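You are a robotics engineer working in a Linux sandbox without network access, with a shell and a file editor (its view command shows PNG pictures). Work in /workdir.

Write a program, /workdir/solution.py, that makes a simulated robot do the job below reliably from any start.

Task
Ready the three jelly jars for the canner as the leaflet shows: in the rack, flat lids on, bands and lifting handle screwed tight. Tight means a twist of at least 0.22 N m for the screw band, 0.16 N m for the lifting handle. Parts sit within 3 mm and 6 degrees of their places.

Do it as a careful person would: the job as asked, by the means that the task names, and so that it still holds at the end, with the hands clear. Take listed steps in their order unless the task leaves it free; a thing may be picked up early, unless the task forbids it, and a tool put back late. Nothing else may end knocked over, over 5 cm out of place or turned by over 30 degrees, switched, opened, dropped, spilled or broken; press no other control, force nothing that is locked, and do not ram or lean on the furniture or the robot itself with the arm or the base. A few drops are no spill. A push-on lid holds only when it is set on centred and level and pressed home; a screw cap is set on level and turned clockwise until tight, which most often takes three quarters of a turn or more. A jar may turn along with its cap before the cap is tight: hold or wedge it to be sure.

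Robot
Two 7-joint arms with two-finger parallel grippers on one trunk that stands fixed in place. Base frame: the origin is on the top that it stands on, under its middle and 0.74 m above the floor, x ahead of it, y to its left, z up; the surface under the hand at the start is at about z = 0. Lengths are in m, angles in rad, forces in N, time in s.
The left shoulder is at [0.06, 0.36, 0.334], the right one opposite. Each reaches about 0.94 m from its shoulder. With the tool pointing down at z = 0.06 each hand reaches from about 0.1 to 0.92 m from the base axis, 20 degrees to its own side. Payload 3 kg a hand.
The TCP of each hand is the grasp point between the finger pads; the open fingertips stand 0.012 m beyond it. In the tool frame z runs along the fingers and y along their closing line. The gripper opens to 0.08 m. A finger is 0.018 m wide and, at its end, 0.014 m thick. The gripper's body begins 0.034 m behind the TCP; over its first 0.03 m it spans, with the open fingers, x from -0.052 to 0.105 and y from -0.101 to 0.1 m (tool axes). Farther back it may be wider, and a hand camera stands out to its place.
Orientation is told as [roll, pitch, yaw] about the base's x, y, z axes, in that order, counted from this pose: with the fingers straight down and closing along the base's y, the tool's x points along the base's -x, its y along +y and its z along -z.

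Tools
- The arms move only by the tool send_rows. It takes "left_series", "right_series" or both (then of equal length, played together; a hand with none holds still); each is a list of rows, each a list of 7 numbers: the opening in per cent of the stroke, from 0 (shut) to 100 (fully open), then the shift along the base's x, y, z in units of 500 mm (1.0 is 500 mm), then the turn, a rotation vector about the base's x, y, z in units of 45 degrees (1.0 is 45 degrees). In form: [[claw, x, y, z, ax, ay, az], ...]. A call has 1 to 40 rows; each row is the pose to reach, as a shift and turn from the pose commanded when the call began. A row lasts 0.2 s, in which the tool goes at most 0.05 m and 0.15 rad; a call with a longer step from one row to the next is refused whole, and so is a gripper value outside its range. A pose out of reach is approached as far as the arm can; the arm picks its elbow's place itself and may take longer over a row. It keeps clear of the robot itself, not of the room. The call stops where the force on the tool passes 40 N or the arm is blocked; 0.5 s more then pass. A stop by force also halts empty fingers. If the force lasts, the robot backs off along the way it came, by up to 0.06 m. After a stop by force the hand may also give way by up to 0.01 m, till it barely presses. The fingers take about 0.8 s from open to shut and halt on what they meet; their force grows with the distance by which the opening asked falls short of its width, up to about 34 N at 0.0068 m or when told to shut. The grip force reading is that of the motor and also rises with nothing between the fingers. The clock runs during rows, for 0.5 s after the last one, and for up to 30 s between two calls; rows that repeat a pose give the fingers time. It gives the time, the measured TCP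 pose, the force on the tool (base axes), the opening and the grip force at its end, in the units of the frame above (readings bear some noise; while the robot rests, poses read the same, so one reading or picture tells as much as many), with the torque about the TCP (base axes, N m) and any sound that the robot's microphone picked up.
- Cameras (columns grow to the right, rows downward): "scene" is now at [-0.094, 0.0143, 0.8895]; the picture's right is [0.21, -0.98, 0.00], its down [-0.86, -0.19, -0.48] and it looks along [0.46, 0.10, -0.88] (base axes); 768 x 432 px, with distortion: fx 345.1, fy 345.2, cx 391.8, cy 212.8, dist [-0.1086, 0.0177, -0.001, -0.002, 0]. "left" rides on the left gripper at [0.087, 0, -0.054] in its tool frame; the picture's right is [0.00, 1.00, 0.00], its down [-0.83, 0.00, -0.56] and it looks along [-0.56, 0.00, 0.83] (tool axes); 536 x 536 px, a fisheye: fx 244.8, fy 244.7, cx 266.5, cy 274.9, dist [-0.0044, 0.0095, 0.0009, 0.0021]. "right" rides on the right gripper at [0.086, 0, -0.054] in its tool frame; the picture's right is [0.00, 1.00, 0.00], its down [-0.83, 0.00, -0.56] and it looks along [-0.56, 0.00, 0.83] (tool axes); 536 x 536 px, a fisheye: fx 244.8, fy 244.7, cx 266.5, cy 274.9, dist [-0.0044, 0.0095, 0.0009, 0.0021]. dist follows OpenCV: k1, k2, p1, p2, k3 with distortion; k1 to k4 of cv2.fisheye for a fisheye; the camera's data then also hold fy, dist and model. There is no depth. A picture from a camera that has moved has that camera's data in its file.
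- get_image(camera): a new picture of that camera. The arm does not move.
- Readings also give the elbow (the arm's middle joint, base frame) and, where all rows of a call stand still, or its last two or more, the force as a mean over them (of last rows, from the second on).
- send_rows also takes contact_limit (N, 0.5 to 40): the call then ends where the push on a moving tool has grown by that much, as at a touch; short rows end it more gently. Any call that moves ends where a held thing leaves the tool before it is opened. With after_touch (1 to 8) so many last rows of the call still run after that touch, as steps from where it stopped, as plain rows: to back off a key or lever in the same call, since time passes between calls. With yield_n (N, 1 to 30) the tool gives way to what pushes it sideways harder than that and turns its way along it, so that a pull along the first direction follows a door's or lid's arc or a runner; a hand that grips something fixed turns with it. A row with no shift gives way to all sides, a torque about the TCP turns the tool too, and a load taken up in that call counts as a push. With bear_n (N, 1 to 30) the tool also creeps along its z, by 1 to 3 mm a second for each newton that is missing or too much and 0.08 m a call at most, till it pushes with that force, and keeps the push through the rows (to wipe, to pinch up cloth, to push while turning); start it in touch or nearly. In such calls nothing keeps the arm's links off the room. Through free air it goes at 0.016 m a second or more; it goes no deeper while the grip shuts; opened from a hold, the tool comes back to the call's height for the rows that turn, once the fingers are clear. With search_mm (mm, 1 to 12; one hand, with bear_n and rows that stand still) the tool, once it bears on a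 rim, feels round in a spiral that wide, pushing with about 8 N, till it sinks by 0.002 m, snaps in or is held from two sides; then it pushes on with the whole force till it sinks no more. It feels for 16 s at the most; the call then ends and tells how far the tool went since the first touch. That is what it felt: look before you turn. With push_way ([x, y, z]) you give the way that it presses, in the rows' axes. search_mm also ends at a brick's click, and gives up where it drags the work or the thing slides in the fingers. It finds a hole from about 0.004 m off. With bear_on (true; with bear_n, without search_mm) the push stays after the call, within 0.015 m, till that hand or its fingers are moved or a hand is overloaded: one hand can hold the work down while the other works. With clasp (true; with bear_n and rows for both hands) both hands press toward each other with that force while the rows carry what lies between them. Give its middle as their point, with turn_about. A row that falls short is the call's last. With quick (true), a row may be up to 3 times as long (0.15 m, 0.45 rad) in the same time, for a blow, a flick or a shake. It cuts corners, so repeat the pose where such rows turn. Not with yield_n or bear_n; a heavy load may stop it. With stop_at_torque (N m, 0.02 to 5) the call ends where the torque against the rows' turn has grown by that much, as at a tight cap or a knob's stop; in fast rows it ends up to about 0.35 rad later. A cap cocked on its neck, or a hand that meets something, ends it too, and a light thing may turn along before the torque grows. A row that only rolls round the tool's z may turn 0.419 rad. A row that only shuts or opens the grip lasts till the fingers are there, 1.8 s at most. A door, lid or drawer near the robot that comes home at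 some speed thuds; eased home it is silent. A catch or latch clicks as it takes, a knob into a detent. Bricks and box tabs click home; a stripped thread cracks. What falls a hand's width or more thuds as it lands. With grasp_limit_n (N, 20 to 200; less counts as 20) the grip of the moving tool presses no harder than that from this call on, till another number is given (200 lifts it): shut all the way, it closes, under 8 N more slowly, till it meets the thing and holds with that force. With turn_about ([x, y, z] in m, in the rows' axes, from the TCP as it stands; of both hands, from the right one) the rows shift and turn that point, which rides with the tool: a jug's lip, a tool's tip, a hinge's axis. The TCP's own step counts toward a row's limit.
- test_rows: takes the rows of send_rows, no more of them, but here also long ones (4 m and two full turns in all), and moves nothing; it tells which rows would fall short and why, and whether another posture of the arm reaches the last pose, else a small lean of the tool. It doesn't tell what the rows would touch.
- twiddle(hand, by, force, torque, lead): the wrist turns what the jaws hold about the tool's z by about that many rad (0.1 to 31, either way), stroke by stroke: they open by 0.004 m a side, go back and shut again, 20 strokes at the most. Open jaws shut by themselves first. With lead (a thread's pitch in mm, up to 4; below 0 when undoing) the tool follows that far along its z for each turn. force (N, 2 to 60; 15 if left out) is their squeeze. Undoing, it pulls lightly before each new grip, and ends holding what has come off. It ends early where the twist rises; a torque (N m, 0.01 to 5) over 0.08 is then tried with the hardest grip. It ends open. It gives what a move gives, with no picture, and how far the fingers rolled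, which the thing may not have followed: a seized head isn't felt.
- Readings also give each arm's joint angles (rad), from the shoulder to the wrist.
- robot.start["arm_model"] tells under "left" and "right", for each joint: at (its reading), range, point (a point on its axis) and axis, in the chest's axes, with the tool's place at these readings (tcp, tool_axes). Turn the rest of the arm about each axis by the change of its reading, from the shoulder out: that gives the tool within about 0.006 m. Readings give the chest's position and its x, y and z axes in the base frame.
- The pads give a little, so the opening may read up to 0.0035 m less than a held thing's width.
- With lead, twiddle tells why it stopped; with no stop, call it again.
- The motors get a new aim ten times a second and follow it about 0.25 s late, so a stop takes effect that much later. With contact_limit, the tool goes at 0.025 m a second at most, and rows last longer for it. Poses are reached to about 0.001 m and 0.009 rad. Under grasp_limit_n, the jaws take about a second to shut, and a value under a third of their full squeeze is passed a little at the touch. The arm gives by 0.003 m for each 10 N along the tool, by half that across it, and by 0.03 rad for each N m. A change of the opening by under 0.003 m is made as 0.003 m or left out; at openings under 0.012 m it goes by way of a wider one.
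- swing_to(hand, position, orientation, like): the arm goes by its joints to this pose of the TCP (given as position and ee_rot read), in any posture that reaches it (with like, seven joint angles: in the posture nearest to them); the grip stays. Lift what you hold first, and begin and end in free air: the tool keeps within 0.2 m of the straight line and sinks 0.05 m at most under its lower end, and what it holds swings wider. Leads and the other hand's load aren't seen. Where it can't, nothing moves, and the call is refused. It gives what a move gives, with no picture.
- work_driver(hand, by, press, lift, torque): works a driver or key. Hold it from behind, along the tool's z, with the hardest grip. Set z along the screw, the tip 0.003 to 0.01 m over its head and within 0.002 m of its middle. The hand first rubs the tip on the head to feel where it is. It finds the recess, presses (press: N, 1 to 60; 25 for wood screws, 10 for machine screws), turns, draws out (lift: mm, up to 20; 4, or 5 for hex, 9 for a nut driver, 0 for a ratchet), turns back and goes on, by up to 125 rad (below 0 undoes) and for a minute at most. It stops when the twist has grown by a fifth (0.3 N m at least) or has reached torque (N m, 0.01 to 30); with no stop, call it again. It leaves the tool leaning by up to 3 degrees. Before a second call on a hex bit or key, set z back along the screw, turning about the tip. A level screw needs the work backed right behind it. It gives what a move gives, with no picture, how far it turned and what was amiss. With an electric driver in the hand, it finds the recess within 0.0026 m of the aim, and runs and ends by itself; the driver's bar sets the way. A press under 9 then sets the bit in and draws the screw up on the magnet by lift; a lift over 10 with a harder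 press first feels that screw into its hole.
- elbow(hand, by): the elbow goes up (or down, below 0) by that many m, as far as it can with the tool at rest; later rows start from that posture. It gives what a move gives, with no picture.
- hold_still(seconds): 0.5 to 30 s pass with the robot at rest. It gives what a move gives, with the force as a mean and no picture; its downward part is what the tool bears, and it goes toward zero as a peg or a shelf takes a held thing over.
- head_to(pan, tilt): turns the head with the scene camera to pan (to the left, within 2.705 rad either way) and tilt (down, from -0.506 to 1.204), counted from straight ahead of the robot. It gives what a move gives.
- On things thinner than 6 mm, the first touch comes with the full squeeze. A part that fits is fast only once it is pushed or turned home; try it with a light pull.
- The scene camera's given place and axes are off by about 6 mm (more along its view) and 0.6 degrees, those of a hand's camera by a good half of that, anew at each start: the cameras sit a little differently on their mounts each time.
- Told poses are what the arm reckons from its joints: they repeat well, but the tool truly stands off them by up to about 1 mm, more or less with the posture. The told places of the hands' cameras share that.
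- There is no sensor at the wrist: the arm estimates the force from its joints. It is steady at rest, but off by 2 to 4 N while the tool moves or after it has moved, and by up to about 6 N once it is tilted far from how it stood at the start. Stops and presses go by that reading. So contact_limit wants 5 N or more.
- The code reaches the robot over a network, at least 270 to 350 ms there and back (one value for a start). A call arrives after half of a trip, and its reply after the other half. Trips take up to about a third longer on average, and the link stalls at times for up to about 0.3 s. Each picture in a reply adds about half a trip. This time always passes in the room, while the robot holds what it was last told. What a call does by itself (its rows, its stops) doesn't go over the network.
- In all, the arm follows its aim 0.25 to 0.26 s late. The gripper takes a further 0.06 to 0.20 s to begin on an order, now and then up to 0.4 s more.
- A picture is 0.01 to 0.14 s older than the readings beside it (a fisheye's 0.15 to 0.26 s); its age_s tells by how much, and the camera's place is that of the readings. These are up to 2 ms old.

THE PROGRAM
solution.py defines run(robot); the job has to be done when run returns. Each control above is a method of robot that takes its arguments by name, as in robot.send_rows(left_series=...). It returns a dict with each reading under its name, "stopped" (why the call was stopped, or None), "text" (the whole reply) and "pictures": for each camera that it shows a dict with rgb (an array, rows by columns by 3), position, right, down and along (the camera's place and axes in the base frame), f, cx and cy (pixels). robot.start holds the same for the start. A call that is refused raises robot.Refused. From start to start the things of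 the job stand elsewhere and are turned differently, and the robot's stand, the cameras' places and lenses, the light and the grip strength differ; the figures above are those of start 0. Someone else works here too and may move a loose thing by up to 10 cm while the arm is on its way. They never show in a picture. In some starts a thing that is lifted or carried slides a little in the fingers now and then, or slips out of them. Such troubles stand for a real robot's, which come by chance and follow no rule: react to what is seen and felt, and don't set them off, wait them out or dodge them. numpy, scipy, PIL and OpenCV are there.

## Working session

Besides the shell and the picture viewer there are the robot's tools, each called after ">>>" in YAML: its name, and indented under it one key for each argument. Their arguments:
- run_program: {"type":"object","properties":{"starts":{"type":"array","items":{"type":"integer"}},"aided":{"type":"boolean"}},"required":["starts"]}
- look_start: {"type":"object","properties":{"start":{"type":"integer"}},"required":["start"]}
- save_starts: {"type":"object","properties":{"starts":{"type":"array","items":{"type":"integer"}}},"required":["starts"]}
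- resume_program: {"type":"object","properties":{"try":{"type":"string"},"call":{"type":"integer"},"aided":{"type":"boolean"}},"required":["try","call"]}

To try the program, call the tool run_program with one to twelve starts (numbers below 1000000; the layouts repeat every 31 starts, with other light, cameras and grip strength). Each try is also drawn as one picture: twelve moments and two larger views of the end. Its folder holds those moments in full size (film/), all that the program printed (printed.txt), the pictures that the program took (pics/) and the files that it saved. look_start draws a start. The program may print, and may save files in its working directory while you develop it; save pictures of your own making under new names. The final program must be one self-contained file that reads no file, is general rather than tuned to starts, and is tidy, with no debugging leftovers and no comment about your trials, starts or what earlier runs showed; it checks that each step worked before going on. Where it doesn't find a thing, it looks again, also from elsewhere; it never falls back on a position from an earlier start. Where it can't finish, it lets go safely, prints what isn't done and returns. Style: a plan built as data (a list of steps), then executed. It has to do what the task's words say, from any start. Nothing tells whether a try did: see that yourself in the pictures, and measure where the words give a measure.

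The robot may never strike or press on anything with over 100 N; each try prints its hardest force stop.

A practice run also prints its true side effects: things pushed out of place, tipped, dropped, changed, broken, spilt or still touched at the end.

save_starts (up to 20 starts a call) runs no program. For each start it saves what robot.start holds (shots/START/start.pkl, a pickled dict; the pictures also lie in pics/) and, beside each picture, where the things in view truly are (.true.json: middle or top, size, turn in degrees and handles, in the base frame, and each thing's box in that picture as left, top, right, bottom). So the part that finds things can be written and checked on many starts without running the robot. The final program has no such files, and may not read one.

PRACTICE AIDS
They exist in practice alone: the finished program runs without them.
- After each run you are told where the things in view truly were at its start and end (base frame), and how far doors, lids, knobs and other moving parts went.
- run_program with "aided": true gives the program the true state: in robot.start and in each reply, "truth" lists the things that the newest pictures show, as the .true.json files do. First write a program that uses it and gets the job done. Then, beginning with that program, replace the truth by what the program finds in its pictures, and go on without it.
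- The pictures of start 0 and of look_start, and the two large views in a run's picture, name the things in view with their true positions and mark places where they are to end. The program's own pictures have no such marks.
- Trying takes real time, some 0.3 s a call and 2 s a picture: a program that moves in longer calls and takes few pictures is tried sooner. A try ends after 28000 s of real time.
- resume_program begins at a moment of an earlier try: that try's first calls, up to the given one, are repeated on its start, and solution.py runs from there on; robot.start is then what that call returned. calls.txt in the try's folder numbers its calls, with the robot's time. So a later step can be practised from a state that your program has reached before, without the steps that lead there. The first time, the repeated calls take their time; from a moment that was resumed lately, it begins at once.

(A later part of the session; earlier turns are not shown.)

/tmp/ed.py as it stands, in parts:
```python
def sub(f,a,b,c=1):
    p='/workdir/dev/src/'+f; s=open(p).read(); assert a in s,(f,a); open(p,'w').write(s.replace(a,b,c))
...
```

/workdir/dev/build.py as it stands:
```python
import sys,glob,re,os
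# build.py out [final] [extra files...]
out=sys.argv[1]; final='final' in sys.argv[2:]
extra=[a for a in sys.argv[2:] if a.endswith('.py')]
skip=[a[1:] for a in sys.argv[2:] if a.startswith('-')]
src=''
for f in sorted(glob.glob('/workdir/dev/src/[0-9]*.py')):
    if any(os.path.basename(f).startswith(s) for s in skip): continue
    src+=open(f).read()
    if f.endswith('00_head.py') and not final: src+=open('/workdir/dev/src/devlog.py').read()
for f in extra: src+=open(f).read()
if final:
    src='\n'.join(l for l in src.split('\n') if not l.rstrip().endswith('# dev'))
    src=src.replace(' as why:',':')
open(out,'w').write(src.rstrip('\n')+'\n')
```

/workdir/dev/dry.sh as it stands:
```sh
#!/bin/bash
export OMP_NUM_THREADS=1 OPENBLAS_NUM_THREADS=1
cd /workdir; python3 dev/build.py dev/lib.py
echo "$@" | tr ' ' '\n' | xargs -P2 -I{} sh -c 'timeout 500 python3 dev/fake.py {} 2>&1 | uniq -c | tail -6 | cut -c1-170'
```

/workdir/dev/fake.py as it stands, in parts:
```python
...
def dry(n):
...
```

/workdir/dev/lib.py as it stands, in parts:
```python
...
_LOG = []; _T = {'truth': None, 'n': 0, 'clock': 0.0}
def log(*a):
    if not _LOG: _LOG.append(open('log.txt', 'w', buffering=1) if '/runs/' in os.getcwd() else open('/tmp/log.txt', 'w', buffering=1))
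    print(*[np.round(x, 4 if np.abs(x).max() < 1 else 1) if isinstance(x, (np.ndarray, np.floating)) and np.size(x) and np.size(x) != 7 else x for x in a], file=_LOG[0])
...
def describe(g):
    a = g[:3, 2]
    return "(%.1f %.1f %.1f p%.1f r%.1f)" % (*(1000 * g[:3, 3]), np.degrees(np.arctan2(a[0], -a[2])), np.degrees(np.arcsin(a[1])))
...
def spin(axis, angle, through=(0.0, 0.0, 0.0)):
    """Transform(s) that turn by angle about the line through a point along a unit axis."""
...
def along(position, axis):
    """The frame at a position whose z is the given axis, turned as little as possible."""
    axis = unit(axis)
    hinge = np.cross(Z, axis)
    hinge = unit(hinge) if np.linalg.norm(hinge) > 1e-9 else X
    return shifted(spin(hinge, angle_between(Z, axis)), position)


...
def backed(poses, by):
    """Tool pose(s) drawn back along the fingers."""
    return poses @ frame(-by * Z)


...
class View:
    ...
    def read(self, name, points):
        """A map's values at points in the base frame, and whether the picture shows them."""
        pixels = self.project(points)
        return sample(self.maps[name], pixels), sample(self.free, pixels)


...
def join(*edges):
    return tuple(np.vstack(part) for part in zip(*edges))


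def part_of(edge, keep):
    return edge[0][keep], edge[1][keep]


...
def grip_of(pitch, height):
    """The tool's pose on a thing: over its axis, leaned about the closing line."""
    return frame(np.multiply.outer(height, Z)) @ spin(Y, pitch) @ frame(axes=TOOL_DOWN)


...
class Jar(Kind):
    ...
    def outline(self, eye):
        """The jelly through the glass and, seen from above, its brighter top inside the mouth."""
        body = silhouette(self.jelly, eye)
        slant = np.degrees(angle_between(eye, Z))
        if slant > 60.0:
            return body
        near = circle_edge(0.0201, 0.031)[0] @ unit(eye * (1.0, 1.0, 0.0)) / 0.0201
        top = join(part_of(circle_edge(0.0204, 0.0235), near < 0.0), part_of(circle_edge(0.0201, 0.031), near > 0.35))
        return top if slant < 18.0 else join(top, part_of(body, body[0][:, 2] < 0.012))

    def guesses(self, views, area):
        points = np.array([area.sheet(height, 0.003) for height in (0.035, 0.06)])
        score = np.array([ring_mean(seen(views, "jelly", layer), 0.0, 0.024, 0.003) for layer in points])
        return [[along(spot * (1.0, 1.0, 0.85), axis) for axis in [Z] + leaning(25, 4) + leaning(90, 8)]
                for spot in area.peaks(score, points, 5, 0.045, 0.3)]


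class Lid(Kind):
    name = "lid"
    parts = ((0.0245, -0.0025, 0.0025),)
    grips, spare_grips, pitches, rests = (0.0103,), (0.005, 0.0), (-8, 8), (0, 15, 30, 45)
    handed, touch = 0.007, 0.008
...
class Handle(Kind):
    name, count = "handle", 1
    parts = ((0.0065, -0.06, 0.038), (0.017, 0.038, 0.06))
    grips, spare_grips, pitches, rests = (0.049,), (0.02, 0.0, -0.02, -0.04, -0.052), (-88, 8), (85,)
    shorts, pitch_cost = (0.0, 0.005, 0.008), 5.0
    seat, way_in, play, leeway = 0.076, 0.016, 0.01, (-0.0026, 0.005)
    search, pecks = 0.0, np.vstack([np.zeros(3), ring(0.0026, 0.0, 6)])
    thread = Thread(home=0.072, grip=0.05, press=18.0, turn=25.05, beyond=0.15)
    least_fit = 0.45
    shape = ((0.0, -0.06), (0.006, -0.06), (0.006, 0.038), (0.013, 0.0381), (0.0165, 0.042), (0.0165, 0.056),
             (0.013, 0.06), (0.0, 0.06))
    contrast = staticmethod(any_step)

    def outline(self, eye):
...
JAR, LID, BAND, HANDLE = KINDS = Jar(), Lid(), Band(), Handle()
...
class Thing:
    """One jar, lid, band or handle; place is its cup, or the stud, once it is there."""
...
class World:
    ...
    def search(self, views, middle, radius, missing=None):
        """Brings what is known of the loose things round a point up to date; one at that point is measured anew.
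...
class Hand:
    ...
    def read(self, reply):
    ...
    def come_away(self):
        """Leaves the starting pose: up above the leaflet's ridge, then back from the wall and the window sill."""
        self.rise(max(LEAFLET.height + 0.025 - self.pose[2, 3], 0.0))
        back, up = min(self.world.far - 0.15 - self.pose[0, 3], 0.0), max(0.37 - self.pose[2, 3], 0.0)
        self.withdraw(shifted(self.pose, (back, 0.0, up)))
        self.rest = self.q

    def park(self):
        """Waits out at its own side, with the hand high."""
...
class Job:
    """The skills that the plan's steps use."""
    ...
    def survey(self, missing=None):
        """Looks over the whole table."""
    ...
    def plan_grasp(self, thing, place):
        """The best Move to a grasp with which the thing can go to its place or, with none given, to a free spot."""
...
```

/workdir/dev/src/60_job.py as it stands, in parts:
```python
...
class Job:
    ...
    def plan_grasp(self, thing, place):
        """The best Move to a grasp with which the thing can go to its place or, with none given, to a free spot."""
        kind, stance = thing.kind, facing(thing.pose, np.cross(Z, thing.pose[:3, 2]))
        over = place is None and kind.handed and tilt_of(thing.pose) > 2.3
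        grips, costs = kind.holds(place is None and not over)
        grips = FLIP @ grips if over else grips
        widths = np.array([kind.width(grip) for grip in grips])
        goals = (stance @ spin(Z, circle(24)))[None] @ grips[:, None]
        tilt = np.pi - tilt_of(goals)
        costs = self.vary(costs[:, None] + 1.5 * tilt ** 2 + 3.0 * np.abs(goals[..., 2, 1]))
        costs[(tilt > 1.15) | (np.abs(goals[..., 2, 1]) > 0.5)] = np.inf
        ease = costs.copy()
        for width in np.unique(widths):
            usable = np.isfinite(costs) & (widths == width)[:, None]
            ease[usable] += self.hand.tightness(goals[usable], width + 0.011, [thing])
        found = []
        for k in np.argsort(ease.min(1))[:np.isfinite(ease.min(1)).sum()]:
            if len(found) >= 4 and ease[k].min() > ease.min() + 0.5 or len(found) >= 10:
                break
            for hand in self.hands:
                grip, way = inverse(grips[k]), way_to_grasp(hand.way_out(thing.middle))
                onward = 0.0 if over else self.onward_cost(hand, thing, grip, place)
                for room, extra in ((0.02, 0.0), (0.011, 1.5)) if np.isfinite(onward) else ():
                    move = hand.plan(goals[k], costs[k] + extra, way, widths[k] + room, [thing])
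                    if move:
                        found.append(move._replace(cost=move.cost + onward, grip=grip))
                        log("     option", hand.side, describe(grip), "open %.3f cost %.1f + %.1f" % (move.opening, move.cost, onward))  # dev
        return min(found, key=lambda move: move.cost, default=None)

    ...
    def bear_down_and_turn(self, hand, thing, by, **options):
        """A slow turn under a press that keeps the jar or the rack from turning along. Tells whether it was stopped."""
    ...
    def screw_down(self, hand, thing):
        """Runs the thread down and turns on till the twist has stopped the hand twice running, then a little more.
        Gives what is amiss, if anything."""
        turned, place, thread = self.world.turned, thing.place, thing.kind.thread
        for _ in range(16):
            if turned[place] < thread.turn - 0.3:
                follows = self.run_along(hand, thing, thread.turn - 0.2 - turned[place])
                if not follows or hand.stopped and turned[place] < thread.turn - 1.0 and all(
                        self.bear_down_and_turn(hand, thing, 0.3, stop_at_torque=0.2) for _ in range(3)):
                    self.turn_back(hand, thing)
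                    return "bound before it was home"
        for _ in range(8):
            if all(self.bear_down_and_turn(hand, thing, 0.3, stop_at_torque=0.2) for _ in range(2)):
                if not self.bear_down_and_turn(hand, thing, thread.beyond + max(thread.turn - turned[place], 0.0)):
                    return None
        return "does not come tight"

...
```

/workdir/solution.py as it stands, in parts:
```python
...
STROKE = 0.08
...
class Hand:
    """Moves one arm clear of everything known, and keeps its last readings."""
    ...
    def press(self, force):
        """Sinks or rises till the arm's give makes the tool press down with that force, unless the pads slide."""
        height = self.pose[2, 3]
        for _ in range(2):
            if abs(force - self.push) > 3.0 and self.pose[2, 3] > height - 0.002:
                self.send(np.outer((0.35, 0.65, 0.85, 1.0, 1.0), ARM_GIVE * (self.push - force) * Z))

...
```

```bash
cd /workdir; python3 - <<'EOF'
import re,glob,numpy as np
R=[]
for f in glob.glob('runs/03[0136]_start*/log.txt'):
    L=open(f).read().split('\n'); last=None; kind=None
    for i,l in enumerate(L):
        if l.startswith(('STEP','TROUBLE')):
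            if last and l.startswith('STEP') and kind: R.append((kind,*last,f.split('/')[1]))
            last=None; kind=('band' if 'band' in l else 'handle') if l.startswith('STEP') and 'tight' in l else None
        if l.strip().startswith('turned'):
            m=re.search(r'F \[(.*?)\] Tz (\S+) w (\S+) (\S+)',L[i-1]); F=eval(m.group(1)); sq=float(m.group(4))
            last=(round(F[2]/min(30 if kind=='band' else 18,sq),2),F[2],sq)
for k in('band','handle'):
    r=sorted(x for x in R if x[0]==k); print(k,len(r),r[:6],np.median([x[1] for x in r]))
EOF
cat > /tmp/e36.py <<'EOF'
exec(open('/tmp/ed.py').read())
sub('36_things.py','''    seat, way_in, play, leeway = 0.076, 0.016, 0.01, (-0.0026, 0.005)''','''    seat, way_in, play, wobble, leeway = 0.076, 0.016, 0.01, 11.0, (-0.0026, 0.005)''')
sub('36_things.py','''        return top if slant < 18.0 else join(top, part_of(body, body[0][:, 2] < 0.012))
''','''        return top if slant < 18.0 else join(top, part_of(body, body[0][:, 2] < 0.012))

    def width(self, tool):
        return -2.0 * self.bottom if abs(tool[2, 1]) > 0.7 else super().width(tool)

    def holds(self, only_to_move):
        """As a last resort, a jar that lies in a corner is spanned from its base to its rim."""
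        tools, costs = super().holds(only_to_move)
        if not only_to_move:
            return tools, costs
        ends = backed(grip_of(np.pi / 2.0, 0.0), 0.016) @ spin(Z, np.radians([-90.0, 90.0]))
        return np.vstack([tools, ends]), np.append(costs, (30.0, 30.0))
''')
EOF
cp -r dev/src /tmp/src_before36; python3 /tmp/e36.py; python3 dev/build.py dev/lib.py
cat > /tmp/j128.py <<'EOF'
import sys; sys.path.insert(0,'/workdir/dev')
import fake, lib as S, numpy as np, time
from lib import *
def co(job,plan):
    for hand in job.hands: hand.come_away()
    job.survey(); w=job.world
    for h in job.hands: h.park()
    w.things=[t for t in w.things if t.kind is not JAR]
    for p in ((.168,.422),(.185,.432)):
      for yaw in (32,77,122,167,212,302):
        thing=Thing(JAR,along((*p,.027),(np.cos(np.radians(yaw)),np.sin(np.radians(yaw)),0)),[],1); w.things.append(thing)
        m=job.plan_grasp(thing,None); w.things.remove(thing)
        print(p,yaw,m and (m.hand.side,round(m.cost,1),describe(m.grip)),flush=True)
    return []
Job.carry_out=co
import os; os.chdir('/tmp')
S._LOG[:]=[open(f'/tmp/dry.txt','w',buffering=1)]; fake.dry(4)
EOF
OMP_NUM_THREADS=1 timeout 150 python3 /tmp/j128.py 2>&1 | tail -14; grep -n "currant\|yaw" dev/fake.py | head -5
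```

```text
band 49 [('band', 0.62, 18.6, 33.4, '031_start79'), ('band', 0.64, 16.0, 25.0, '033_start87'), ('band', 0.69, 16.1, 23.3, '033_start88'), ('band', 0.75, 19.2, 25.5, '031_start78'), ('band', 0.78, 18.8, 24.2, '033_start88'), ('band', 0.8, 23.5, 29.3, '033_start89')] 0.91
handle 0 [] nan
(0.168, 0.422) 32 None
(0.168, 0.422) 77 None
(0.168, 0.422) 122 ('left', np.float64(46.0), '(-0.0 -0.0 16.0 p45.0 r90.0)')
(0.168, 0.422) 167 None
(0.168, 0.422) 212 None
(0.168, 0.422) 302 ('left', np.float64(46.0), '(-0.0 -0.0 16.0 p45.0 r-90.0)')
(0.185, 0.432) 32 ('left', np.float64(7.2), '(6.4 -0.0 10.2 p-32.0 r0.0)')
(0.185, 0.432) 77 ('left', np.float64(8.9), '(6.4 -0.0 10.2 p-32.0 r0.0)')
(0.185, 0.432) 122 ('left', np.float64(43.5), '(-0.0 -0.0 16.0 p45.0 r90.0)')
(0.185, 0.432) 167 ('left', np.float64(45.3), '(-0.0 -0.0 16.0 p45.0 r90.0)')
(0.185, 0.432) 212 None
(0.185, 0.432) 302 ('left', np.float64(43.5), '(-0.0 -0.0 16.0 p45.0 r-90.0)')
34:    if kind is HANDLE: a=np.radians(t['yaw'])+np.pi/2
40:        w=job.world; lp=lambda t,d:level_pose(*t['centre'][:2],np.radians(t['yaw']+d))
53:                    P=[along(np.array(t['centre']),[np.sin(tl)*np.cos(a),np.sin(tl)*np.sin(a),np.cos(tl)]) for a in np.radians(t['yaw']+np.array([270,90] if n!=1 else [90]))]
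numpy/_core/fromnumeric.py:3860: RuntimeWarning: Mean of empty slice.
  return _methods._mean(a, axis=axis, dtype=dtype,
numpy/_core/_methods.py:144: RuntimeWarning: invalid value encountered in scalar divide
  ret = ret.dtype.type(ret / rcount)
```

```bash
cd /workdir; python3 - <<'EOF'
import re,glob,numpy as np
R=[]
for f in glob.glob('runs/0[23]*_start*/log.txt'):
    L=open(f).read().split('\n')
    k=[i for i,l in enumerate(L) if l.strip().startswith('turned') and "'handle'" in l]
    if k and int(f.split('/')[1][:3])>=29:
        m=re.search(r'F \[(.*?)\] Tz (\S+) w (\S+) (\S+)',L[k[-1]-1]); R.append((eval(m.group(1))[2],float(m.group(4)),f.split('/')[1]))
print(len(R),sorted(R)[:6])
EOF
cat > /tmp/e36b.py <<'EOF'
exec(open('/tmp/ed.py').read())
sub('60_job.py','''                if not self.bear_down_and_turn(hand, thing, thread.beyond + max(thread.turn - turned[place], 0.0)):
                    return None''','''                stopped = self.bear_down_and_turn(hand, thing, thread.beyond + max(thread.turn - turned[place], 0.0))
                if not stopped and hand.push > 0.4 * min(thread.press, hand.squeeze):
                    return None''')
sub('60_job.py','''then a little more.
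        Gives what is amiss, if anything."""''','''then a little more,
        which counts only if the press has lasted. Gives what is amiss, if anything."""''')
sub('60_job.py','''costs[k] + extra, way, widths[k] + room, [thing])''','''costs[k] + extra, way, min(widths[k] + room, STROKE), [thing])''')
EOF
python3 /tmp/e36b.py; python3 dev/build.py solution.py final; python3 -m py_compile solution.py; awk 'length>124{print NR": "$0}' solution.py; rm -rf dev/src_037; cp -r dev/src dev/src_037; cp solution.py dev/final_037.py; timeout 200 dev/dry.sh 4 25
```

```text
22 [(11.3, 25.2, '033_start87'), (12.0, 41.1, '033_start70'), (12.8, 30.0, '033_start68'), (12.8, 33.1, '031_start79'), (12.9, 36.9, '031_start82'), (13.1, 23.8, '031_start81')]
      7 Trying again: the band does not come tight
      1 25 calls 478 clock 878 cpu 26.1 ['screw band of jar 1 tight', 'screw band onto jar 2', 'screw band of jar 2 tight', 'lifting handle onto the stud', 'lifting handl
      7 Trying again: the band does not come tight
      1 4 calls 548 clock 1025 cpu 121.9 ['screw band of jar 1 tight', 'screw band onto jar 2', 'screw band of jar 2 tight', 'screw band onto jar 3', 'screw band of jar 3
```

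```bash
cd /workdir; grep -n -i "force" dev/fake.py | cut -c1-260
```

```text
70:    Hand.bear=lambda s,force,gap=0,**k: s.glide(shifted(s.pose,-gap*Z),0.0016)
```

```bash
cd /workdir; sed -n 1,30p dev/fake.py | cut -c1-220; sed -n 62,85p dev/fake.py | cut -c1-220
```

```text
"""kinematic stand-in for the robot with perception stubs, for dry runs of the planner"""
import sys,time; sys.path.insert(0,'/workdir/dev')
from common import *
import lib as S
from lib import *
class Fake:
    class Refused(Exception): pass
    def __init__(s,n):
        s.start=start(n); s.start['truth']=None; s.r=dict(s.start); s.r['text']=''; s.n=0; s.job=None
        s.C={h:Chain(s.start['arm_model'][h],np.array(s.start['chest position'])) for h in('left','right')}
    def put(s,h,T,q,dt,stopped=None):
        s.r=dict(s.r); s.r[h+'_position']=T[:3,3].tolist(); s.r[h+'_ee_rot']=Rotation.from_matrix(T[:3,:3]@TOOL_DOWN).as_euler('xyz').tolist(); s.r[h+'_joint angles']=list(q); s.n+=1; S._T['n']=0
        s.r['clock']+=dt+.9; s.r['stopped']=stopped; return s.r
    def swing_to(s,hand,position,orientation,like):
        dt=1+1.2*np.abs(np.array(like)-s.r[hand+'_joint angles']).max()
        return s.put(hand,frame(position,Rotation.from_euler('xyz',orientation).as_matrix()@TOOL_DOWN),like,dt)
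    def send_rows(s,**k):
        h='left' if 'left_series' in k else 'right'; q=np.array(s.r[h+'_joint angles']); stopped=None
        T=T0=frame(s.r[h+'_position'],Rotation.from_euler('xyz',s.r[h+'_ee_rot']).as_matrix()@TOOL_DOWN)
        R=np.array(k[h+'_series']); assert 1<=len(R)<=40,len(R)
        for r in R:
            T1=frame(T0[:3,3]+r[1:4]*.5,Rotation.from_rotvec(r[4:]*np.pi/4).as_matrix()@T0[:3,:3])
            if 'bear_n' in k and r[6]: T1[2,3]+=r[6]*np.pi/4*(0.00076 if s.cur.kind is BAND else 0.00016)
            q1=s.C[h].follow(q,T1)
            if q1 is None or s.C[h].margin(q1)<0: S.log('FAKE no ik'); print('no ik'); break
            q,T=q1,T1
            if 'stop_at_torque' in k:
                th=s.cur; 
                if s.job.world.turned[th.place]-r[6]*np.pi/4>th.kind.thread.turn: stopped='the torque grew'; break
        s.r[h+'_grip_width']=r[0]*0.0008 if r[0]>0 else s.w
    def sight(s,hand):
        hid=hand.chain.solids(hand.q)+s.world.standing(); V=hand.other.look_at_other(hid); hand.other.park(); r=s.world.rack[:3,3]; tube=carry(hand.pose@hand.grip,np.linspace(-0.06,0.03,7)[:,None]*Z)
        print("SIGHT",n,hand.side,S.describe(hand.grip),"wrist az %.0f"%np.degrees(np.arctan2(-hand.pose[1,2],-hand.pose[0,2])),[(int(np.degrees(np.arctan2(*(v.eye-r)[1::-1]))),int(np.degrees(np.arctan2(v.eye[2]-.08,np.l
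    Job.sight=sight
    Hand.follow_slip=Hand.past_load=Hand.press=lambda s,v:True
    World.refine=lambda *a:None; World.locate_stack=World.still_placed=World.locate_rack=World.review_rack=lambda *a:True
    def shut(s,kind,height): f.w=kind.width(height); _shut(s,kind,height)
    Hand.shut_on=shut
    Hand.bear=lambda s,force,gap=0,**k: s.glide(shifted(s.pose,-gap*Z),0.0016)
    def gtt(s,hand,thing): f.cur=thing; return _gtt(s,hand,thing)
    Job.close_on=gtt
    f.job=job=Job(f)
    plan=[st for st in PLAN if st.kind is HANDLE or st.place<len(g('jar'))]
    un=job.carry_out(plan)
    return f,[u.words for u in un]+[sum(1 for l in open(S._LOG[0].name) if l.startswith('PLAN'))]
_hover,_shut,_gtt=Job.hover,Hand.shut_on,Job.close_on
RACKYAW=90
import os; ONLY=os.environ.get('ONLY')
if __name__=='__main__':
    import os; os.chdir('/tmp')
    for n in map(int,sys.argv[1:]):
        t=time.time(); S._LOG[:]=[open(f'/tmp/dry{n}.txt','w',buffering=1)]; f,un=dry(n); print(n,'calls',f.n,'clock',round(f.r['clock']),'cpu',round(time.time()-t,1),un,flush=True)
```

```bash
cd /workdir; python3 - <<'EOF'
p='dev/fake.py'; s=open(p).read()
s=s.replace("    Hand.follow_slip=Hand.past_load=Hand.press=lambda s,v:True\n","    Hand.follow_slip=Hand.past_load=lambda s,v:True\n    def press(s,v): f.r[s.side+'_force']=[0,0,v]; s.push=v; f.r[s.side+'_grip_force']=s.squeeze=35.\n    Hand.press=press\n")
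open(p,'w').write(s)
EOF
timeout 100 dev/dry.sh 25; cmp solution.py dev/final_037.py && echo same
```

```text
      1 SIGHT 25 left (31.5 0.0 37.5 p-40.0 r0.0) wrist az 30 [(-134, 40, 26, 0), (-74, 25, 32, 0), (-164, 40, 26, 0)]
      1 25 calls 224 clock 478 cpu 25.8 [9]
same
```

>>> run_program:
  starts: [131,132,133,134,135,136,137,138,139,140]

```text
start 131: the program ran to its end; ended at 1155 s after 566 calls; force stops 2, the hardest at 40 N; side effects: none; picture: runs/037_start131/film.png
truly, at the start (base frame, m): canning rack middle [0.352, -0.01, 0.013], turned -90.0 degrees; currant jelly jar middle [0.262, 0.288, 0.031], turned 169.0 degrees; flat lid middle [0.255, -0.212, 0.029], turned -85.0 degrees; currant jelly jar middle [0.28, 0.183, 0.043], turned 47.0 degrees; flat lid middle [0.342, -0.204, 0.029], turned -85.0 degrees; currant jelly jar middle [0.421, 0.219, 0.043], turned -11.0 degrees; flat lid middle [0.43, -0.196, 0.029], turned -85.0 degrees; lifting handle middle [0.504, 0.251, 0.013], turned 65.0 degrees; screw band middle [0.235, -0.332, 0.016], turned -6.0 degrees; screw band middle [0.35, -0.29, 0.02], turned -85.0 degrees; screw band middle [0.437, -0.336, 0.016], turned 125.0 degrees; canning leaflet middle [0.623, -0.092, 0.133], turned -88.0 degrees; lid board middle [0.346, -0.247, 0.014], turned -85.0 degrees; yellow t-shirt middle [0.537, -0.485, 0.006], its own corners (two of the hem, then the upper outer ends) [[0.371, -0.609, 0.002], [0.703, -0.609, 0.002], [0.605, -0.506, 0.005], [0.468, -0.501, 0.005]], the middle of its top edge [0.537, -0.585, 0.006], 51% lying open; jar board middle [0.362, 0.19, 0.02], turned -90.0 degrees
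truly, at the end (base frame, m): canning rack middle [0.353, -0.011, 0.013], turned -88.0 degrees; currant jelly jar middle [0.329, -0.058, 0.034], turned 173.0 degrees; flat lid middle [0.329, -0.057, 0.065], turned -69.0 degrees; currant jelly jar middle [0.405, -0.009, 0.034], turned 4.0 degrees; flat lid middle [0.406, -0.009, 0.065], turned -85.0 degrees; currant jelly jar middle [0.325, 0.034, 0.034], turned -74.0 degrees; flat lid middle [0.325, 0.034, 0.065], turned -147.0 degrees; lifting handle middle [0.353, -0.011, 0.072], turned -6.0 degrees; screw band middle [0.329, -0.058, 0.062], turned -119.0 degrees; screw band middle [0.325, 0.034, 0.062], turned 68.0 degrees; screw band middle [0.405, -0.009, 0.062], turned 93.0 degrees; yellow t-shirt middle [0.537, -0.485, 0.006], its own corners (two of the hem, then the upper outer ends) [[0.371, -0.609, 0.002], [0.703, -0.609, 0.002], [0.605, -0.506, 0.005], [0.468, -0.501, 0.005]], the middle of its top edge [0.537, -0.585, 0.006], 51% lying open; jar board middle [0.362, 0.19, 0.02], turned -90.0 degrees
Trying again: the fingers did not close on the band
The jars are ready for the canner.

start 132: the program ran to its end; ended at 1089 s after 547 calls; force stops 1, the hardest at 40 N; side effects: none; picture: runs/037_start132/film.png
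truly, at the start (base frame, m): canning rack middle [0.352, 0.19, 0.013], turned -90.0 degrees; currant jelly jar middle [0.224, 0.47, 0.031], turned 111.0 degrees; flat lid middle [0.28, 0.005, 0.029], turned -94.0 degrees; currant jelly jar middle [0.329, 0.39, 0.043], turned -90.0 degrees; flat lid middle [0.368, -0.001, 0.029], turned -94.0 degrees; currant jelly jar middle [0.414, 0.39, 0.043], turned -90.0 degrees; flat lid middle [0.456, -0.007, 0.029], turned -94.0 degrees; lifting handle middle [0.451, 0.446, 0.019], turned -125.0 degrees; screw band middle [0.234, -0.109, 0.016], turned -136.0 degrees; screw band middle [0.362, -0.087, 0.02], turned -94.0 degrees; screw band middle [0.457, -0.144, 0.017], turned -119.0 degrees; yellow t-shirt middle [0.537, -0.285, 0.006], its own corners (two of the hem, then the upper outer ends) [[0.371, -0.409, 0.002], [0.703, -0.409, 0.002], [0.605, -0.306, 0.005], [0.468, -0.301, 0.005]], the middle of its top edge [0.537, -0.385, 0.006], 51% lying open; canning leaflet middle [0.635, 0.235, 0.133], turned -88.0 degrees; lid board middle [0.365, -0.044, 0.014], turned -94.0 degrees; jar board middle [0.362, 0.39, 0.02], turned -90.0 degrees
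truly, at the end (base frame, m): canning rack middle [0.357, 0.203, 0.013], turned -98.0 degrees; currant jelly jar middle [0.325, 0.161, 0.034], turned -69.0 degrees; flat lid middle [0.337, 0.251, 0.065], turned -124.0 degrees; currant jelly jar middle [0.41, 0.195, 0.034], turned -163.0 degrees; flat lid middle [0.324, 0.161, 0.065], turned 89.0 degrees; currant jelly jar middle [0.337, 0.251, 0.034], turned -15.0 degrees; flat lid middle [0.41, 0.196, 0.065], turned -123.0 degrees; lifting handle middle [0.357, 0.203, 0.072], turned -145.0 degrees; screw band middle [0.337, 0.251, 0.062], turned 25.0 degrees; screw band middle [0.41, 0.195, 0.062], turned 152.0 degrees; screw band middle [0.325, 0.161, 0.062], turned 124.0 degrees; jar board middle [0.362, 0.39, 0.02], turned -90.0 degrees; yellow t-shirt middle [0.537, -0.285, 0.006], its own corners (two of the hem, then the upper outer ends) [[0.371, -0.409, 0.002], [0.703, -0.409, 0.002], [0.605, -0.306, 0.005], [0.468, -0.301, 0.005]], the middle of its top edge [0.537, -0.385, 0.006], 51% lying open
Trying again: the lid is no longer between the fingers
Trying again: the lid is no longer between the fingers
The jars are ready for the canner.

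start 133: the program ran to its end; ended at 766 s after 362 calls; force stops 0; side effects: none; picture: runs/037_start133/film.png
truly, at the start (base frame, m): canning rack middle [0.302, -0.06, 0.013], turned -90.0 degrees; currant jelly jar middle [0.145, 0.141, 0.038], turned 127.0 degrees; flat lid middle [0.227, -0.251, 0.029], turned -95.0 degrees; currant jelly jar middle [0.252, 0.146, 0.043], turned -165.0 degrees; flat lid middle [0.315, -0.258, 0.029], turned -95.0 degrees; currant jelly jar middle [0.365, 0.121, 0.043], turned -91.0 degrees; flat lid middle [0.402, -0.266, 0.029], turned -95.0 degrees; lifting handle middle [0.452, 0.081, 0.02], turned 136.0 degrees; screw band middle [0.225, -0.391, 0.016], turned 180.0 degrees; screw band middle [0.307, -0.344, 0.02], turned -95.0 degrees; screw band middle [0.417, -0.389, 0.017], turned -121.0 degrees; canning leaflet middle [0.579, -0.084, 0.133], turned -91.0 degrees; lid board middle [0.311, -0.301, 0.014], turned -95.0 degrees; yellow t-shirt middle [0.487, -0.535, 0.006], its own corners (two of the hem, then the upper outer ends) [[0.321, -0.659, 0.002], [0.653, -0.659, 0.002], [0.555, -0.556, 0.005], [0.418, -0.551, 0.005]], the middle of its top edge [0.487, -0.635, 0.006], 51% lying open
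truly, at the end (base frame, m): canning rack middle [0.305, -0.061, 0.013], turned -91.0 degrees; currant jelly jar middle [0.278, -0.105, 0.034], turned -139.0 degrees; flat lid middle [0.278, -0.105, 0.065], turned -73.0 degrees; currant jelly jar middle [0.281, -0.014, 0.034], turned -113.0 degrees; flat lid middle [0.356, -0.062, 0.065], turned -108.0 degrees; currant jelly jar middle [0.356, -0.062, 0.034], turned -179.0 degrees; flat lid middle [0.28, -0.014, 0.065], turned -134.0 degrees; lifting handle middle [0.452, 0.081, 0.02], turned 135.0 degrees; screw band middle [0.226, -0.423, 0.028], turned -154.0 degrees; screw band middle [0.356, -0.062, 0.062], turned 138.0 degrees; screw band middle [0.281, -0.014, 0.062], turned 152.0 degrees; yellow t-shirt middle [0.487, -0.535, 0.006], its own corners (two of the hem, then the upper outer ends) [[0.321, -0.659, 0.002], [0.653, -0.659, 0.002], [0.555, -0.556, 0.005], [0.418, -0.551, 0.005]], the middle of its top edge [0.487, -0.635, 0.006], 51% lying open; jar board middle [0.314, 0.122, 0.02], turned -91.0 degrees; lid board middle [0.311, -0.301, 0.014], turned -95.0 degrees
Trying again: no band shows on the table
Trying again: no band shows on the table
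Trying again: no band shows on the table
Trying again: no band shows on the table
Trying again: no band shows on the table
Trying again: no band shows on the table
Not done: screw band onto jar 3; screw band of jar 3 tight; lifting handle onto the stud; lifting handle tight

start 134: the program ran to its end; ended at 936 s after 469 calls; force stops 0; side effects: none; picture: runs/037_start134/film.png
truly, at the start (base frame, m): canning rack middle [0.352, 0.19, 0.013], turned -90.0 degrees; currant jelly jar middle [0.221, 0.487, 0.031], turned -165.0 degrees; flat lid middle [0.276, 0.003, 0.029], turned -92.0 degrees; currant jelly jar middle [0.326, 0.378, 0.043], turned -90.0 degrees; flat lid middle [0.364, 0.0, 0.029], turned -92.0 degrees; currant jelly jar middle [0.411, 0.378, 0.043], turned -90.0 degrees; flat lid middle [0.452, -0.002, 0.029], turned -92.0 degrees; lifting handle middle [0.415, 0.437, 0.019], turned -137.0 degrees; screw band middle [0.244, -0.088, 0.02], turned 43.0 degrees; screw band middle [0.337, -0.09, 0.02], turned 25.0 degrees; screw band middle [0.475, -0.077, 0.02], turned -73.0 degrees; canning leaflet middle [0.633, 0.129, 0.133], turned -92.0 degrees; jar board middle [0.359, 0.378, 0.02], turned -90.0 degrees; yellow t-shirt middle [0.537, -0.285, 0.006], its own corners (two of the hem, then the upper outer ends) [[0.371, -0.409, 0.002], [0.703, -0.409, 0.002], [0.605, -0.306, 0.005], [0.468, -0.301, 0.005]], the middle of its top edge [0.537, -0.385, 0.006], 51% lying open; lid board middle [0.363, -0.043, 0.014], turned -92.0 degrees
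truly, at the end (base frame, m): canning rack middle [0.359, 0.204, 0.013], turned -90.0 degrees; currant jelly jar middle [0.334, 0.159, 0.034], turned 71.0 degrees; flat lid middle [0.333, 0.249, 0.065], turned -110.0 degrees; currant jelly jar middle [0.41, 0.204, 0.034], turned -149.0 degrees; flat lid middle [0.41, 0.204, 0.065], turned -106.0 degrees; currant jelly jar middle [0.333, 0.249, 0.034], turned -1.0 degrees; flat lid middle [0.334, 0.159, 0.065], turned -112.0 degrees; lifting handle middle [0.359, 0.204, 0.072], turned 65.0 degrees; screw band middle [0.334, 0.159, 0.062], turned -90.0 degrees; screw band middle [0.41, 0.204, 0.062], turned -90.0 degrees; screw band middle [0.333, 0.249, 0.062], turned -173.0 degrees; jar board middle [0.359, 0.378, 0.02], turned -90.0 degrees; yellow t-shirt middle [0.537, -0.285, 0.006], its own corners (two of the hem, then the upper outer ends) [[0.371, -0.409, 0.002], [0.703, -0.409, 0.002], [0.605, -0.306, 0.005], [0.468, -0.301, 0.005]], the middle of its top edge [0.537, -0.385, 0.006], 51% lying open
Trying again: the handle is no longer between the fingers
The jars are ready for the canner.

start 135: the program ran to its end; ended at 1297 s after 619 calls; force stops 8, the hardest at 40 N; side effects: none; picture: runs/037_start135/film.png
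truly, at the start (base frame, m): canning rack middle [0.352, -0.06, 0.013], turned -90.0 degrees; currant jelly jar middle [0.193, 0.167, 0.031], turned -100.0 degrees; flat lid middle [0.285, -0.269, 0.029], turned -92.0 degrees; currant jelly jar middle [0.336, 0.142, 0.043], turned -93.0 degrees; flat lid middle [0.373, -0.271, 0.029], turned -92.0 degrees; currant jelly jar middle [0.421, 0.138, 0.043], turned -93.0 degrees; flat lid middle [0.461, -0.274, 0.029], turned -92.0 degrees; lifting handle middle [0.499, 0.183, 0.019], turned -147.0 degrees; screw band middle [0.282, -0.355, 0.02], turned -92.0 degrees; screw band middle [0.357, -0.359, 0.02], turned -16.0 degrees; screw band middle [0.472, -0.38, 0.02], turned 147.0 degrees; canning leaflet middle [0.628, -0.073, 0.133], turned -93.0 degrees; yellow t-shirt middle [0.537, -0.535, 0.006], its own corners (two of the hem, then the upper outer ends) [[0.371, -0.659, 0.002], [0.703, -0.659, 0.002], [0.605, -0.556, 0.005], [0.468, -0.551, 0.005]], the middle of its top edge [0.537, -0.635, 0.006], 51% lying open; lid board middle [0.371, -0.314, 0.014], turned -92.0 degrees; jar board middle [0.369, 0.141, 0.02], turned -93.0 degrees
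truly, at the end (base frame, m): canning rack middle [0.369, -0.068, 0.013], turned -88.0 degrees; currant jelly jar middle [0.23, -0.135, 0.027], turned 151.0 degrees; flat lid middle [0.341, -0.024, 0.065], turned -77.0 degrees; currant jelly jar middle [0.421, -0.067, 0.034], turned -133.0 degrees; flat lid middle [0.421, -0.067, 0.065], turned -118.0 degrees; currant jelly jar middle [0.341, -0.024, 0.034], turned -153.0 degrees; flat lid middle [0.214, -0.162, 0.027], turned -31.0 degrees; lifting handle middle [0.499, 0.183, 0.019], turned -147.0 degrees; screw band middle [0.216, -0.159, 0.028], turned -29.0 degrees; screw band middle [0.421, -0.067, 0.062], turned -110.0 degrees; screw band middle [0.341, -0.024, 0.062], turned 92.0 degrees; yellow t-shirt middle [0.537, -0.535, 0.006], its own corners (two of the hem, then the upper outer ends) [[0.371, -0.659, 0.002], [0.703, -0.659, 0.002], [0.605, -0.556, 0.005], [0.468, -0.551, 0.005]], the middle of its top edge [0.537, -0.635, 0.006], 51% lying open; jar board middle [0.369, 0.141, 0.02], turned -93.0 degrees; lid board middle [0.371, -0.314, 0.014], turned -92.0 degrees; canning leaflet middle [0.628, -0.073, 0.133], turned -93.0 degrees
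Trying again: the band does not show in its place
Trying again: there is no room to grasp a lid
Trying again: the lid is not where it was seen
Trying again: the fingers did not close on the lid
Trying again: the jar is not where it was seen
Not done: jar 3 into the rack; flat lid onto jar 3; screw band onto jar 3; screw band of jar 3 tight; lifting handle onto the stud; lifting handle tight

start 136: the program ran to its end; ended at 833 s after 427 calls; force stops 2, the hardest at 40 N; side effects: none; picture: runs/037_start136/film.png
truly, at the start (base frame, m): canning rack middle [0.352, -0.11, 0.013], turned -90.0 degrees; currant jelly jar middle [0.171, 0.112, 0.031], turned -75.0 degrees; flat lid middle [0.287, -0.316, 0.029], turned -95.0 degrees; currant jelly jar middle [0.498, 0.162, 0.037], turned 21.0 degrees; flat lid middle [0.375, -0.323, 0.029], turned -95.0 degrees; currant jelly jar middle [0.414, 0.09, 0.043], turned -90.0 degrees; flat lid middle [0.463, -0.331, 0.029], turned -95.0 degrees; lifting handle middle [0.216, 0.031, 0.019], turned 164.0 degrees; screw band middle [0.281, -0.44, 0.02], turned 74.0 degrees; screw band middle [0.368, -0.409, 0.02], turned -95.0 degrees; screw band middle [0.451, -0.438, 0.02], turned -41.0 degrees; canning leaflet middle [0.632, -0.11, 0.133], turned -90.0 degrees; lid board middle [0.371, -0.366, 0.014], turned -95.0 degrees; yellow t-shirt middle [0.537, -0.585, 0.006], its own corners (two of the hem, then the upper outer ends) [[0.371, -0.709, 0.002], [0.703, -0.709, 0.002], [0.605, -0.606, 0.005], [0.468, -0.601, 0.005]], the middle of its top edge [0.537, -0.685, 0.006], 51% lying open; jar board middle [0.362, 0.09, 0.02], turned -90.0 degrees
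truly, at the end (base frame, m): canning rack middle [0.358, -0.111, 0.013], turned -89.0 degrees; currant jelly jar middle [0.331, -0.065, 0.034], turned -134.0 degrees; flat lid middle [0.331, -0.066, 0.065], turned 146.0 degrees; currant jelly jar middle [0.334, -0.156, 0.034], turned -76.0 degrees; flat lid middle [0.411, -0.11, 0.065], turned -137.0 degrees; currant jelly jar middle [0.411, -0.11, 0.034], turned -72.0 degrees; flat lid middle [0.334, -0.156, 0.065], turned -114.0 degrees; lifting handle middle [0.358, -0.111, 0.072], turned -115.0 degrees; screw band middle [0.331, -0.065, 0.062], turned -41.0 degrees; screw band middle [0.411, -0.11, 0.062], turned 137.0 degrees; screw band middle [0.334, -0.156, 0.062], turned -114.0 degrees; yellow t-shirt middle [0.537, -0.585, 0.006], its own corners (two of the hem, then the upper outer ends) [[0.371, -0.709, 0.002], [0.703, -0.709, 0.002], [0.605, -0.606, 0.005], [0.468, -0.601, 0.005]], the middle of its top edge [0.537, -0.685, 0.006], 51% lying open; jar board middle [0.362, 0.09, 0.02], turned -90.0 degrees; lid board middle [0.371, -0.366, 0.014], turned -95.0 degrees
The jars are ready for the canner.

start 137: the program ran to its end; ended at 925 s after 475 calls; force stops 0; side effects: none; picture: runs/037_start137/film.png
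truly, at the start (base frame, m): canning rack middle [0.352, -0.11, 0.013], turned -90.0 degrees; currant jelly jar middle [0.214, 0.134, 0.043], turned 126.0 degrees; flat lid middle [0.264, -0.302, 0.029], turned -90.0 degrees; currant jelly jar middle [0.309, 0.041, 0.043], turned -89.0 degrees; flat lid middle [0.352, -0.302, 0.029], turned -90.0 degrees; currant jelly jar middle [0.467, 0.021, 0.038], turned -46.0 degrees; flat lid middle [0.44, -0.302, 0.029], turned -90.0 degrees; lifting handle middle [0.486, 0.132, 0.02], turned -128.0 degrees; screw band middle [0.264, -0.388, 0.02], turned -90.0 degrees; screw band middle [0.352, -0.388, 0.02], turned -90.0 degrees; screw band middle [0.489, -0.432, 0.014], turned 55.0 degrees; canning leaflet middle [0.632, -0.11, 0.133], turned -90.0 degrees; lid board middle [0.352, -0.345, 0.014], turned -90.0 degrees; jar board middle [0.362, 0.09, 0.02], turned -90.0 degrees; yellow t-shirt middle [0.537, -0.585, 0.006], its own corners (two of the hem, then the upper outer ends) [[0.371, -0.709, 0.002], [0.703, -0.709, 0.002], [0.605, -0.606, 0.005], [0.468, -0.601, 0.005]], the middle of its top edge [0.537, -0.685, 0.006], 51% lying open
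truly, at the end (base frame, m): canning rack middle [0.359, -0.115, 0.013], turned -88.0 degrees; currant jelly jar middle [0.331, -0.072, 0.034], turned 46.0 degrees; flat lid middle [0.332, -0.072, 0.065], turned -81.0 degrees; currant jelly jar middle [0.411, -0.112, 0.034], turned -141.0 degrees; flat lid middle [0.411, -0.112, 0.065], turned -112.0 degrees; currant jelly jar middle [0.335, -0.16, 0.034], turned -90.0 degrees; flat lid middle [0.335, -0.16, 0.065], turned -118.0 degrees; lifting handle middle [0.359, -0.115, 0.072], turned 8.0 degrees; screw band middle [0.335, -0.16, 0.062], turned -166.0 degrees; screw band middle [0.411, -0.112, 0.062], turned -15.0 degrees; screw band middle [0.331, -0.072, 0.062], turned -74.0 degrees; yellow t-shirt middle [0.537, -0.585, 0.006], its own corners (two of the hem, then the upper outer ends) [[0.371, -0.709, 0.002], [0.703, -0.709, 0.002], [0.605, -0.606, 0.005], [0.468, -0.601, 0.005]], the middle of its top edge [0.537, -0.685, 0.006], 51% lying open; jar board middle [0.362, 0.09, 0.02], turned -90.0 degrees; lid board middle [0.352, -0.345, 0.014], turned -90.0 degrees
Trying again: the band is not where it was seen
Trying again: the band is not where it was seen
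The jars are ready for the canner.

start 138: the program ran to its end; ended at 889 s after 445 calls; force stops 0; side effects: none; picture: runs/037_start138/film.png
truly, at the start (base frame, m): canning rack middle [0.352, 0.19, 0.013], turned -90.0 degrees; currant jelly jar middle [0.226, 0.492, 0.027], turned -173.0 degrees; flat lid middle [0.264, -0.002, 0.029], turned -90.0 degrees; currant jelly jar middle [0.33, 0.342, 0.043], turned 110.0 degrees; flat lid middle [0.352, -0.002, 0.029], turned -90.0 degrees; currant jelly jar middle [0.418, 0.361, 0.043], turned -66.0 degrees; flat lid middle [0.44, -0.002, 0.029], turned -90.0 degrees; lifting handle middle [0.355, 0.443, 0.019], turned 156.0 degrees; screw band middle [0.223, -0.093, 0.02], turned 94.0 degrees; screw band middle [0.301, -0.118, 0.02], turned 162.0 degrees; screw band middle [0.495, -0.077, 0.016], turned 74.0 degrees; canning leaflet middle [0.63, 0.237, 0.133], turned -89.0 degrees; yellow t-shirt middle [0.537, -0.285, 0.006], its own corners (two of the hem, then the upper outer ends) [[0.371, -0.409, 0.002], [0.703, -0.409, 0.002], [0.605, -0.306, 0.005], [0.468, -0.301, 0.005]], the middle of its top edge [0.537, -0.385, 0.006], 51% lying open; jar board middle [0.361, 0.386, 0.02], turned -87.0 degrees; lid board middle [0.352, -0.045, 0.014], turned -90.0 degrees
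truly, at the end (base frame, m): canning rack middle [0.361, 0.2, 0.013], turned -91.0 degrees; currant jelly jar middle [0.333, 0.156, 0.034], turned -124.0 degrees; flat lid middle [0.336, 0.246, 0.065], turned -102.0 degrees; currant jelly jar middle [0.412, 0.199, 0.034], turned 101.0 degrees; flat lid middle [0.412, 0.2, 0.065], turned -127.0 degrees; currant jelly jar middle [0.336, 0.246, 0.034], turned -80.0 degrees; flat lid middle [0.334, 0.156, 0.065], turned -115.0 degrees; lifting handle middle [0.361, 0.2, 0.072], turned -59.0 degrees; screw band middle [0.412, 0.199, 0.062], turned 15.0 degrees; screw band middle [0.336, 0.246, 0.062], turned 3.0 degrees; screw band middle [0.333, 0.156, 0.062], turned 26.0 degrees; jar board middle [0.361, 0.386, 0.02], turned -87.0 degrees; yellow t-shirt middle [0.537, -0.285, 0.006], its own corners (two of the hem, then the upper outer ends) [[0.371, -0.409, 0.002], [0.703, -0.409, 0.002], [0.605, -0.306, 0.005], [0.468, -0.301, 0.005]], the middle of its top edge [0.537, -0.385, 0.006], 51% lying open
The jars are ready for the canner.

start 139: the program ran to its end; ended at 876 s after 433 calls; force stops 0; side effects: none; picture: runs/037_start139/film.png
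truly, at the start (base frame, m): canning rack middle [0.352, -0.11, 0.013], turned -90.0 degrees; currant jelly jar middle [0.182, 0.111, 0.036], turned -143.0 degrees; flat lid middle [0.283, -0.346, 0.029], turned -89.0 degrees; currant jelly jar middle [0.329, 0.09, 0.043], turned -90.0 degrees; flat lid middle [0.371, -0.344, 0.029], turned -89.0 degrees; currant jelly jar middle [0.419, 0.019, 0.037], turned 124.0 degrees; flat lid middle [0.459, -0.342, 0.029], turned -89.0 degrees; lifting handle middle [0.387, 0.202, 0.012], turned 84.0 degrees; screw band middle [0.26, -0.443, 0.02], turned -55.0 degrees; screw band middle [0.374, -0.43, 0.02], turned -89.0 degrees; screw band middle [0.491, -0.444, 0.02], turned -136.0 degrees; canning leaflet middle [0.633, -0.111, 0.133], turned -88.0 degrees; yellow t-shirt middle [0.537, -0.585, 0.006], its own corners (two of the hem, then the upper outer ends) [[0.371, -0.709, 0.002], [0.703, -0.709, 0.002], [0.605, -0.606, 0.005], [0.468, -0.601, 0.005]], the middle of its top edge [0.537, -0.685, 0.006], 51% lying open; lid board middle [0.373, -0.387, 0.014], turned -89.0 degrees; jar board middle [0.362, 0.09, 0.02], turned -90.0 degrees
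truly, at the end (base frame, m): canning rack middle [0.353, -0.111, 0.013], turned -90.0 degrees; currant jelly jar middle [0.326, -0.066, 0.034], turned 167.0 degrees; flat lid middle [0.327, -0.066, 0.065], turned 146.0 degrees; currant jelly jar middle [0.405, -0.111, 0.034], turned 35.0 degrees; flat lid middle [0.405, -0.112, 0.065], turned -114.0 degrees; currant jelly jar middle [0.326, -0.156, 0.034], turned 85.0 degrees; flat lid middle [0.326, -0.156, 0.065], turned -107.0 degrees; lifting handle middle [0.353, -0.111, 0.072], turned 67.0 degrees; screw band middle [0.326, -0.066, 0.062], turned -129.0 degrees; screw band middle [0.405, -0.111, 0.062], turned 159.0 degrees; screw band middle [0.326, -0.156, 0.062], turned 150.0 degrees; yellow t-shirt middle [0.537, -0.585, 0.006], its own corners (two of the hem, then the upper outer ends) [[0.371, -0.709, 0.002], [0.703, -0.709, 0.002], [0.605, -0.606, 0.005], [0.468, -0.601, 0.005]], the middle of its top edge [0.537, -0.685, 0.006], 51% lying open; jar board middle [0.362, 0.09, 0.02], turned -90.0 degrees; lid board middle [0.373, -0.387, 0.014], turned -89.0 degrees
Trying again: there is no room to turn the handle
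The jars are ready for the canner.

start 140: the program ran to its end; ended at 1131 s after 546 calls; force stops 3, the hardest at 40 N; side effects: none; picture: runs/037_start140/film.png
truly, at the start (base frame, m): canning rack middle [0.352, -0.11, 0.013], turned -90.0 degrees; currant jelly jar middle [0.197, 0.105, 0.038], turned 165.0 degrees; flat lid middle [0.254, -0.303, 0.029], turned -90.0 degrees; currant jelly jar middle [0.304, 0.063, 0.043], turned 147.0 degrees; flat lid middle [0.342, -0.303, 0.029], turned -90.0 degrees; currant jelly jar middle [0.42, 0.091, 0.043], turned -87.0 degrees; flat lid middle [0.43, -0.303, 0.029], turned -90.0 degrees; lifting handle middle [0.501, 0.138, 0.02], turned 92.0 degrees; screw band middle [0.247, -0.384, 0.02], turned 118.0 degrees; screw band middle [0.354, -0.44, 0.017], turned -112.0 degrees; screw band middle [0.485, -0.406, 0.016], turned 71.0 degrees; canning leaflet middle [0.632, -0.11, 0.133], turned -90.0 degrees; yellow t-shirt middle [0.537, -0.585, 0.006], its own corners (two of the hem, then the upper outer ends) [[0.371, -0.709, 0.002], [0.703, -0.709, 0.002], [0.605, -0.606, 0.005], [0.468, -0.601, 0.005]], the middle of its top edge [0.537, -0.685, 0.006], 51% lying open; jar board middle [0.368, 0.088, 0.02], turned -87.0 degrees; lid board middle [0.343, -0.346, 0.014], turned -90.0 degrees
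truly, at the end (base frame, m): canning rack middle [0.359, -0.124, 0.013], turned -85.0 degrees; currant jelly jar middle [0.337, -0.17, 0.034], turned 121.0 degrees; flat lid middle [0.337, -0.17, 0.065], turned -150.0 degrees; currant jelly jar middle [0.411, -0.121, 0.034], turned 57.0 degrees; flat lid middle [0.411, -0.121, 0.065], turned -119.0 degrees; currant jelly jar middle [0.33, -0.081, 0.034], turned -136.0 degrees; flat lid middle [0.33, -0.081, 0.065], turned -109.0 degrees; lifting handle middle [0.359, -0.124, 0.072], turned 10.0 degrees; screw band middle [0.337, -0.17, 0.062], turned -86.0 degrees; screw band middle [0.33, -0.081, 0.062], turned -131.0 degrees; screw band middle [0.411, -0.121, 0.062], turned -133.0 degrees; yellow t-shirt middle [0.537, -0.585, 0.006], its own corners (two of the hem, then the upper outer ends) [[0.371, -0.709, 0.002], [0.703, -0.709, 0.002], [0.605, -0.606, 0.005], [0.468, -0.601, 0.005]], the middle of its top edge [0.537, -0.685, 0.006], 51% lying open; jar board middle [0.368, 0.088, 0.02], turned -87.0 degrees; lid board middle [0.343, -0.346, 0.014], turned -90.0 degrees
Trying again: the left arm has no clear way
Trying again: the left arm has no clear way
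Trying again: the left arm has no clear way
Trying again: the left arm has no clear way
The jars are ready for the canner.
```

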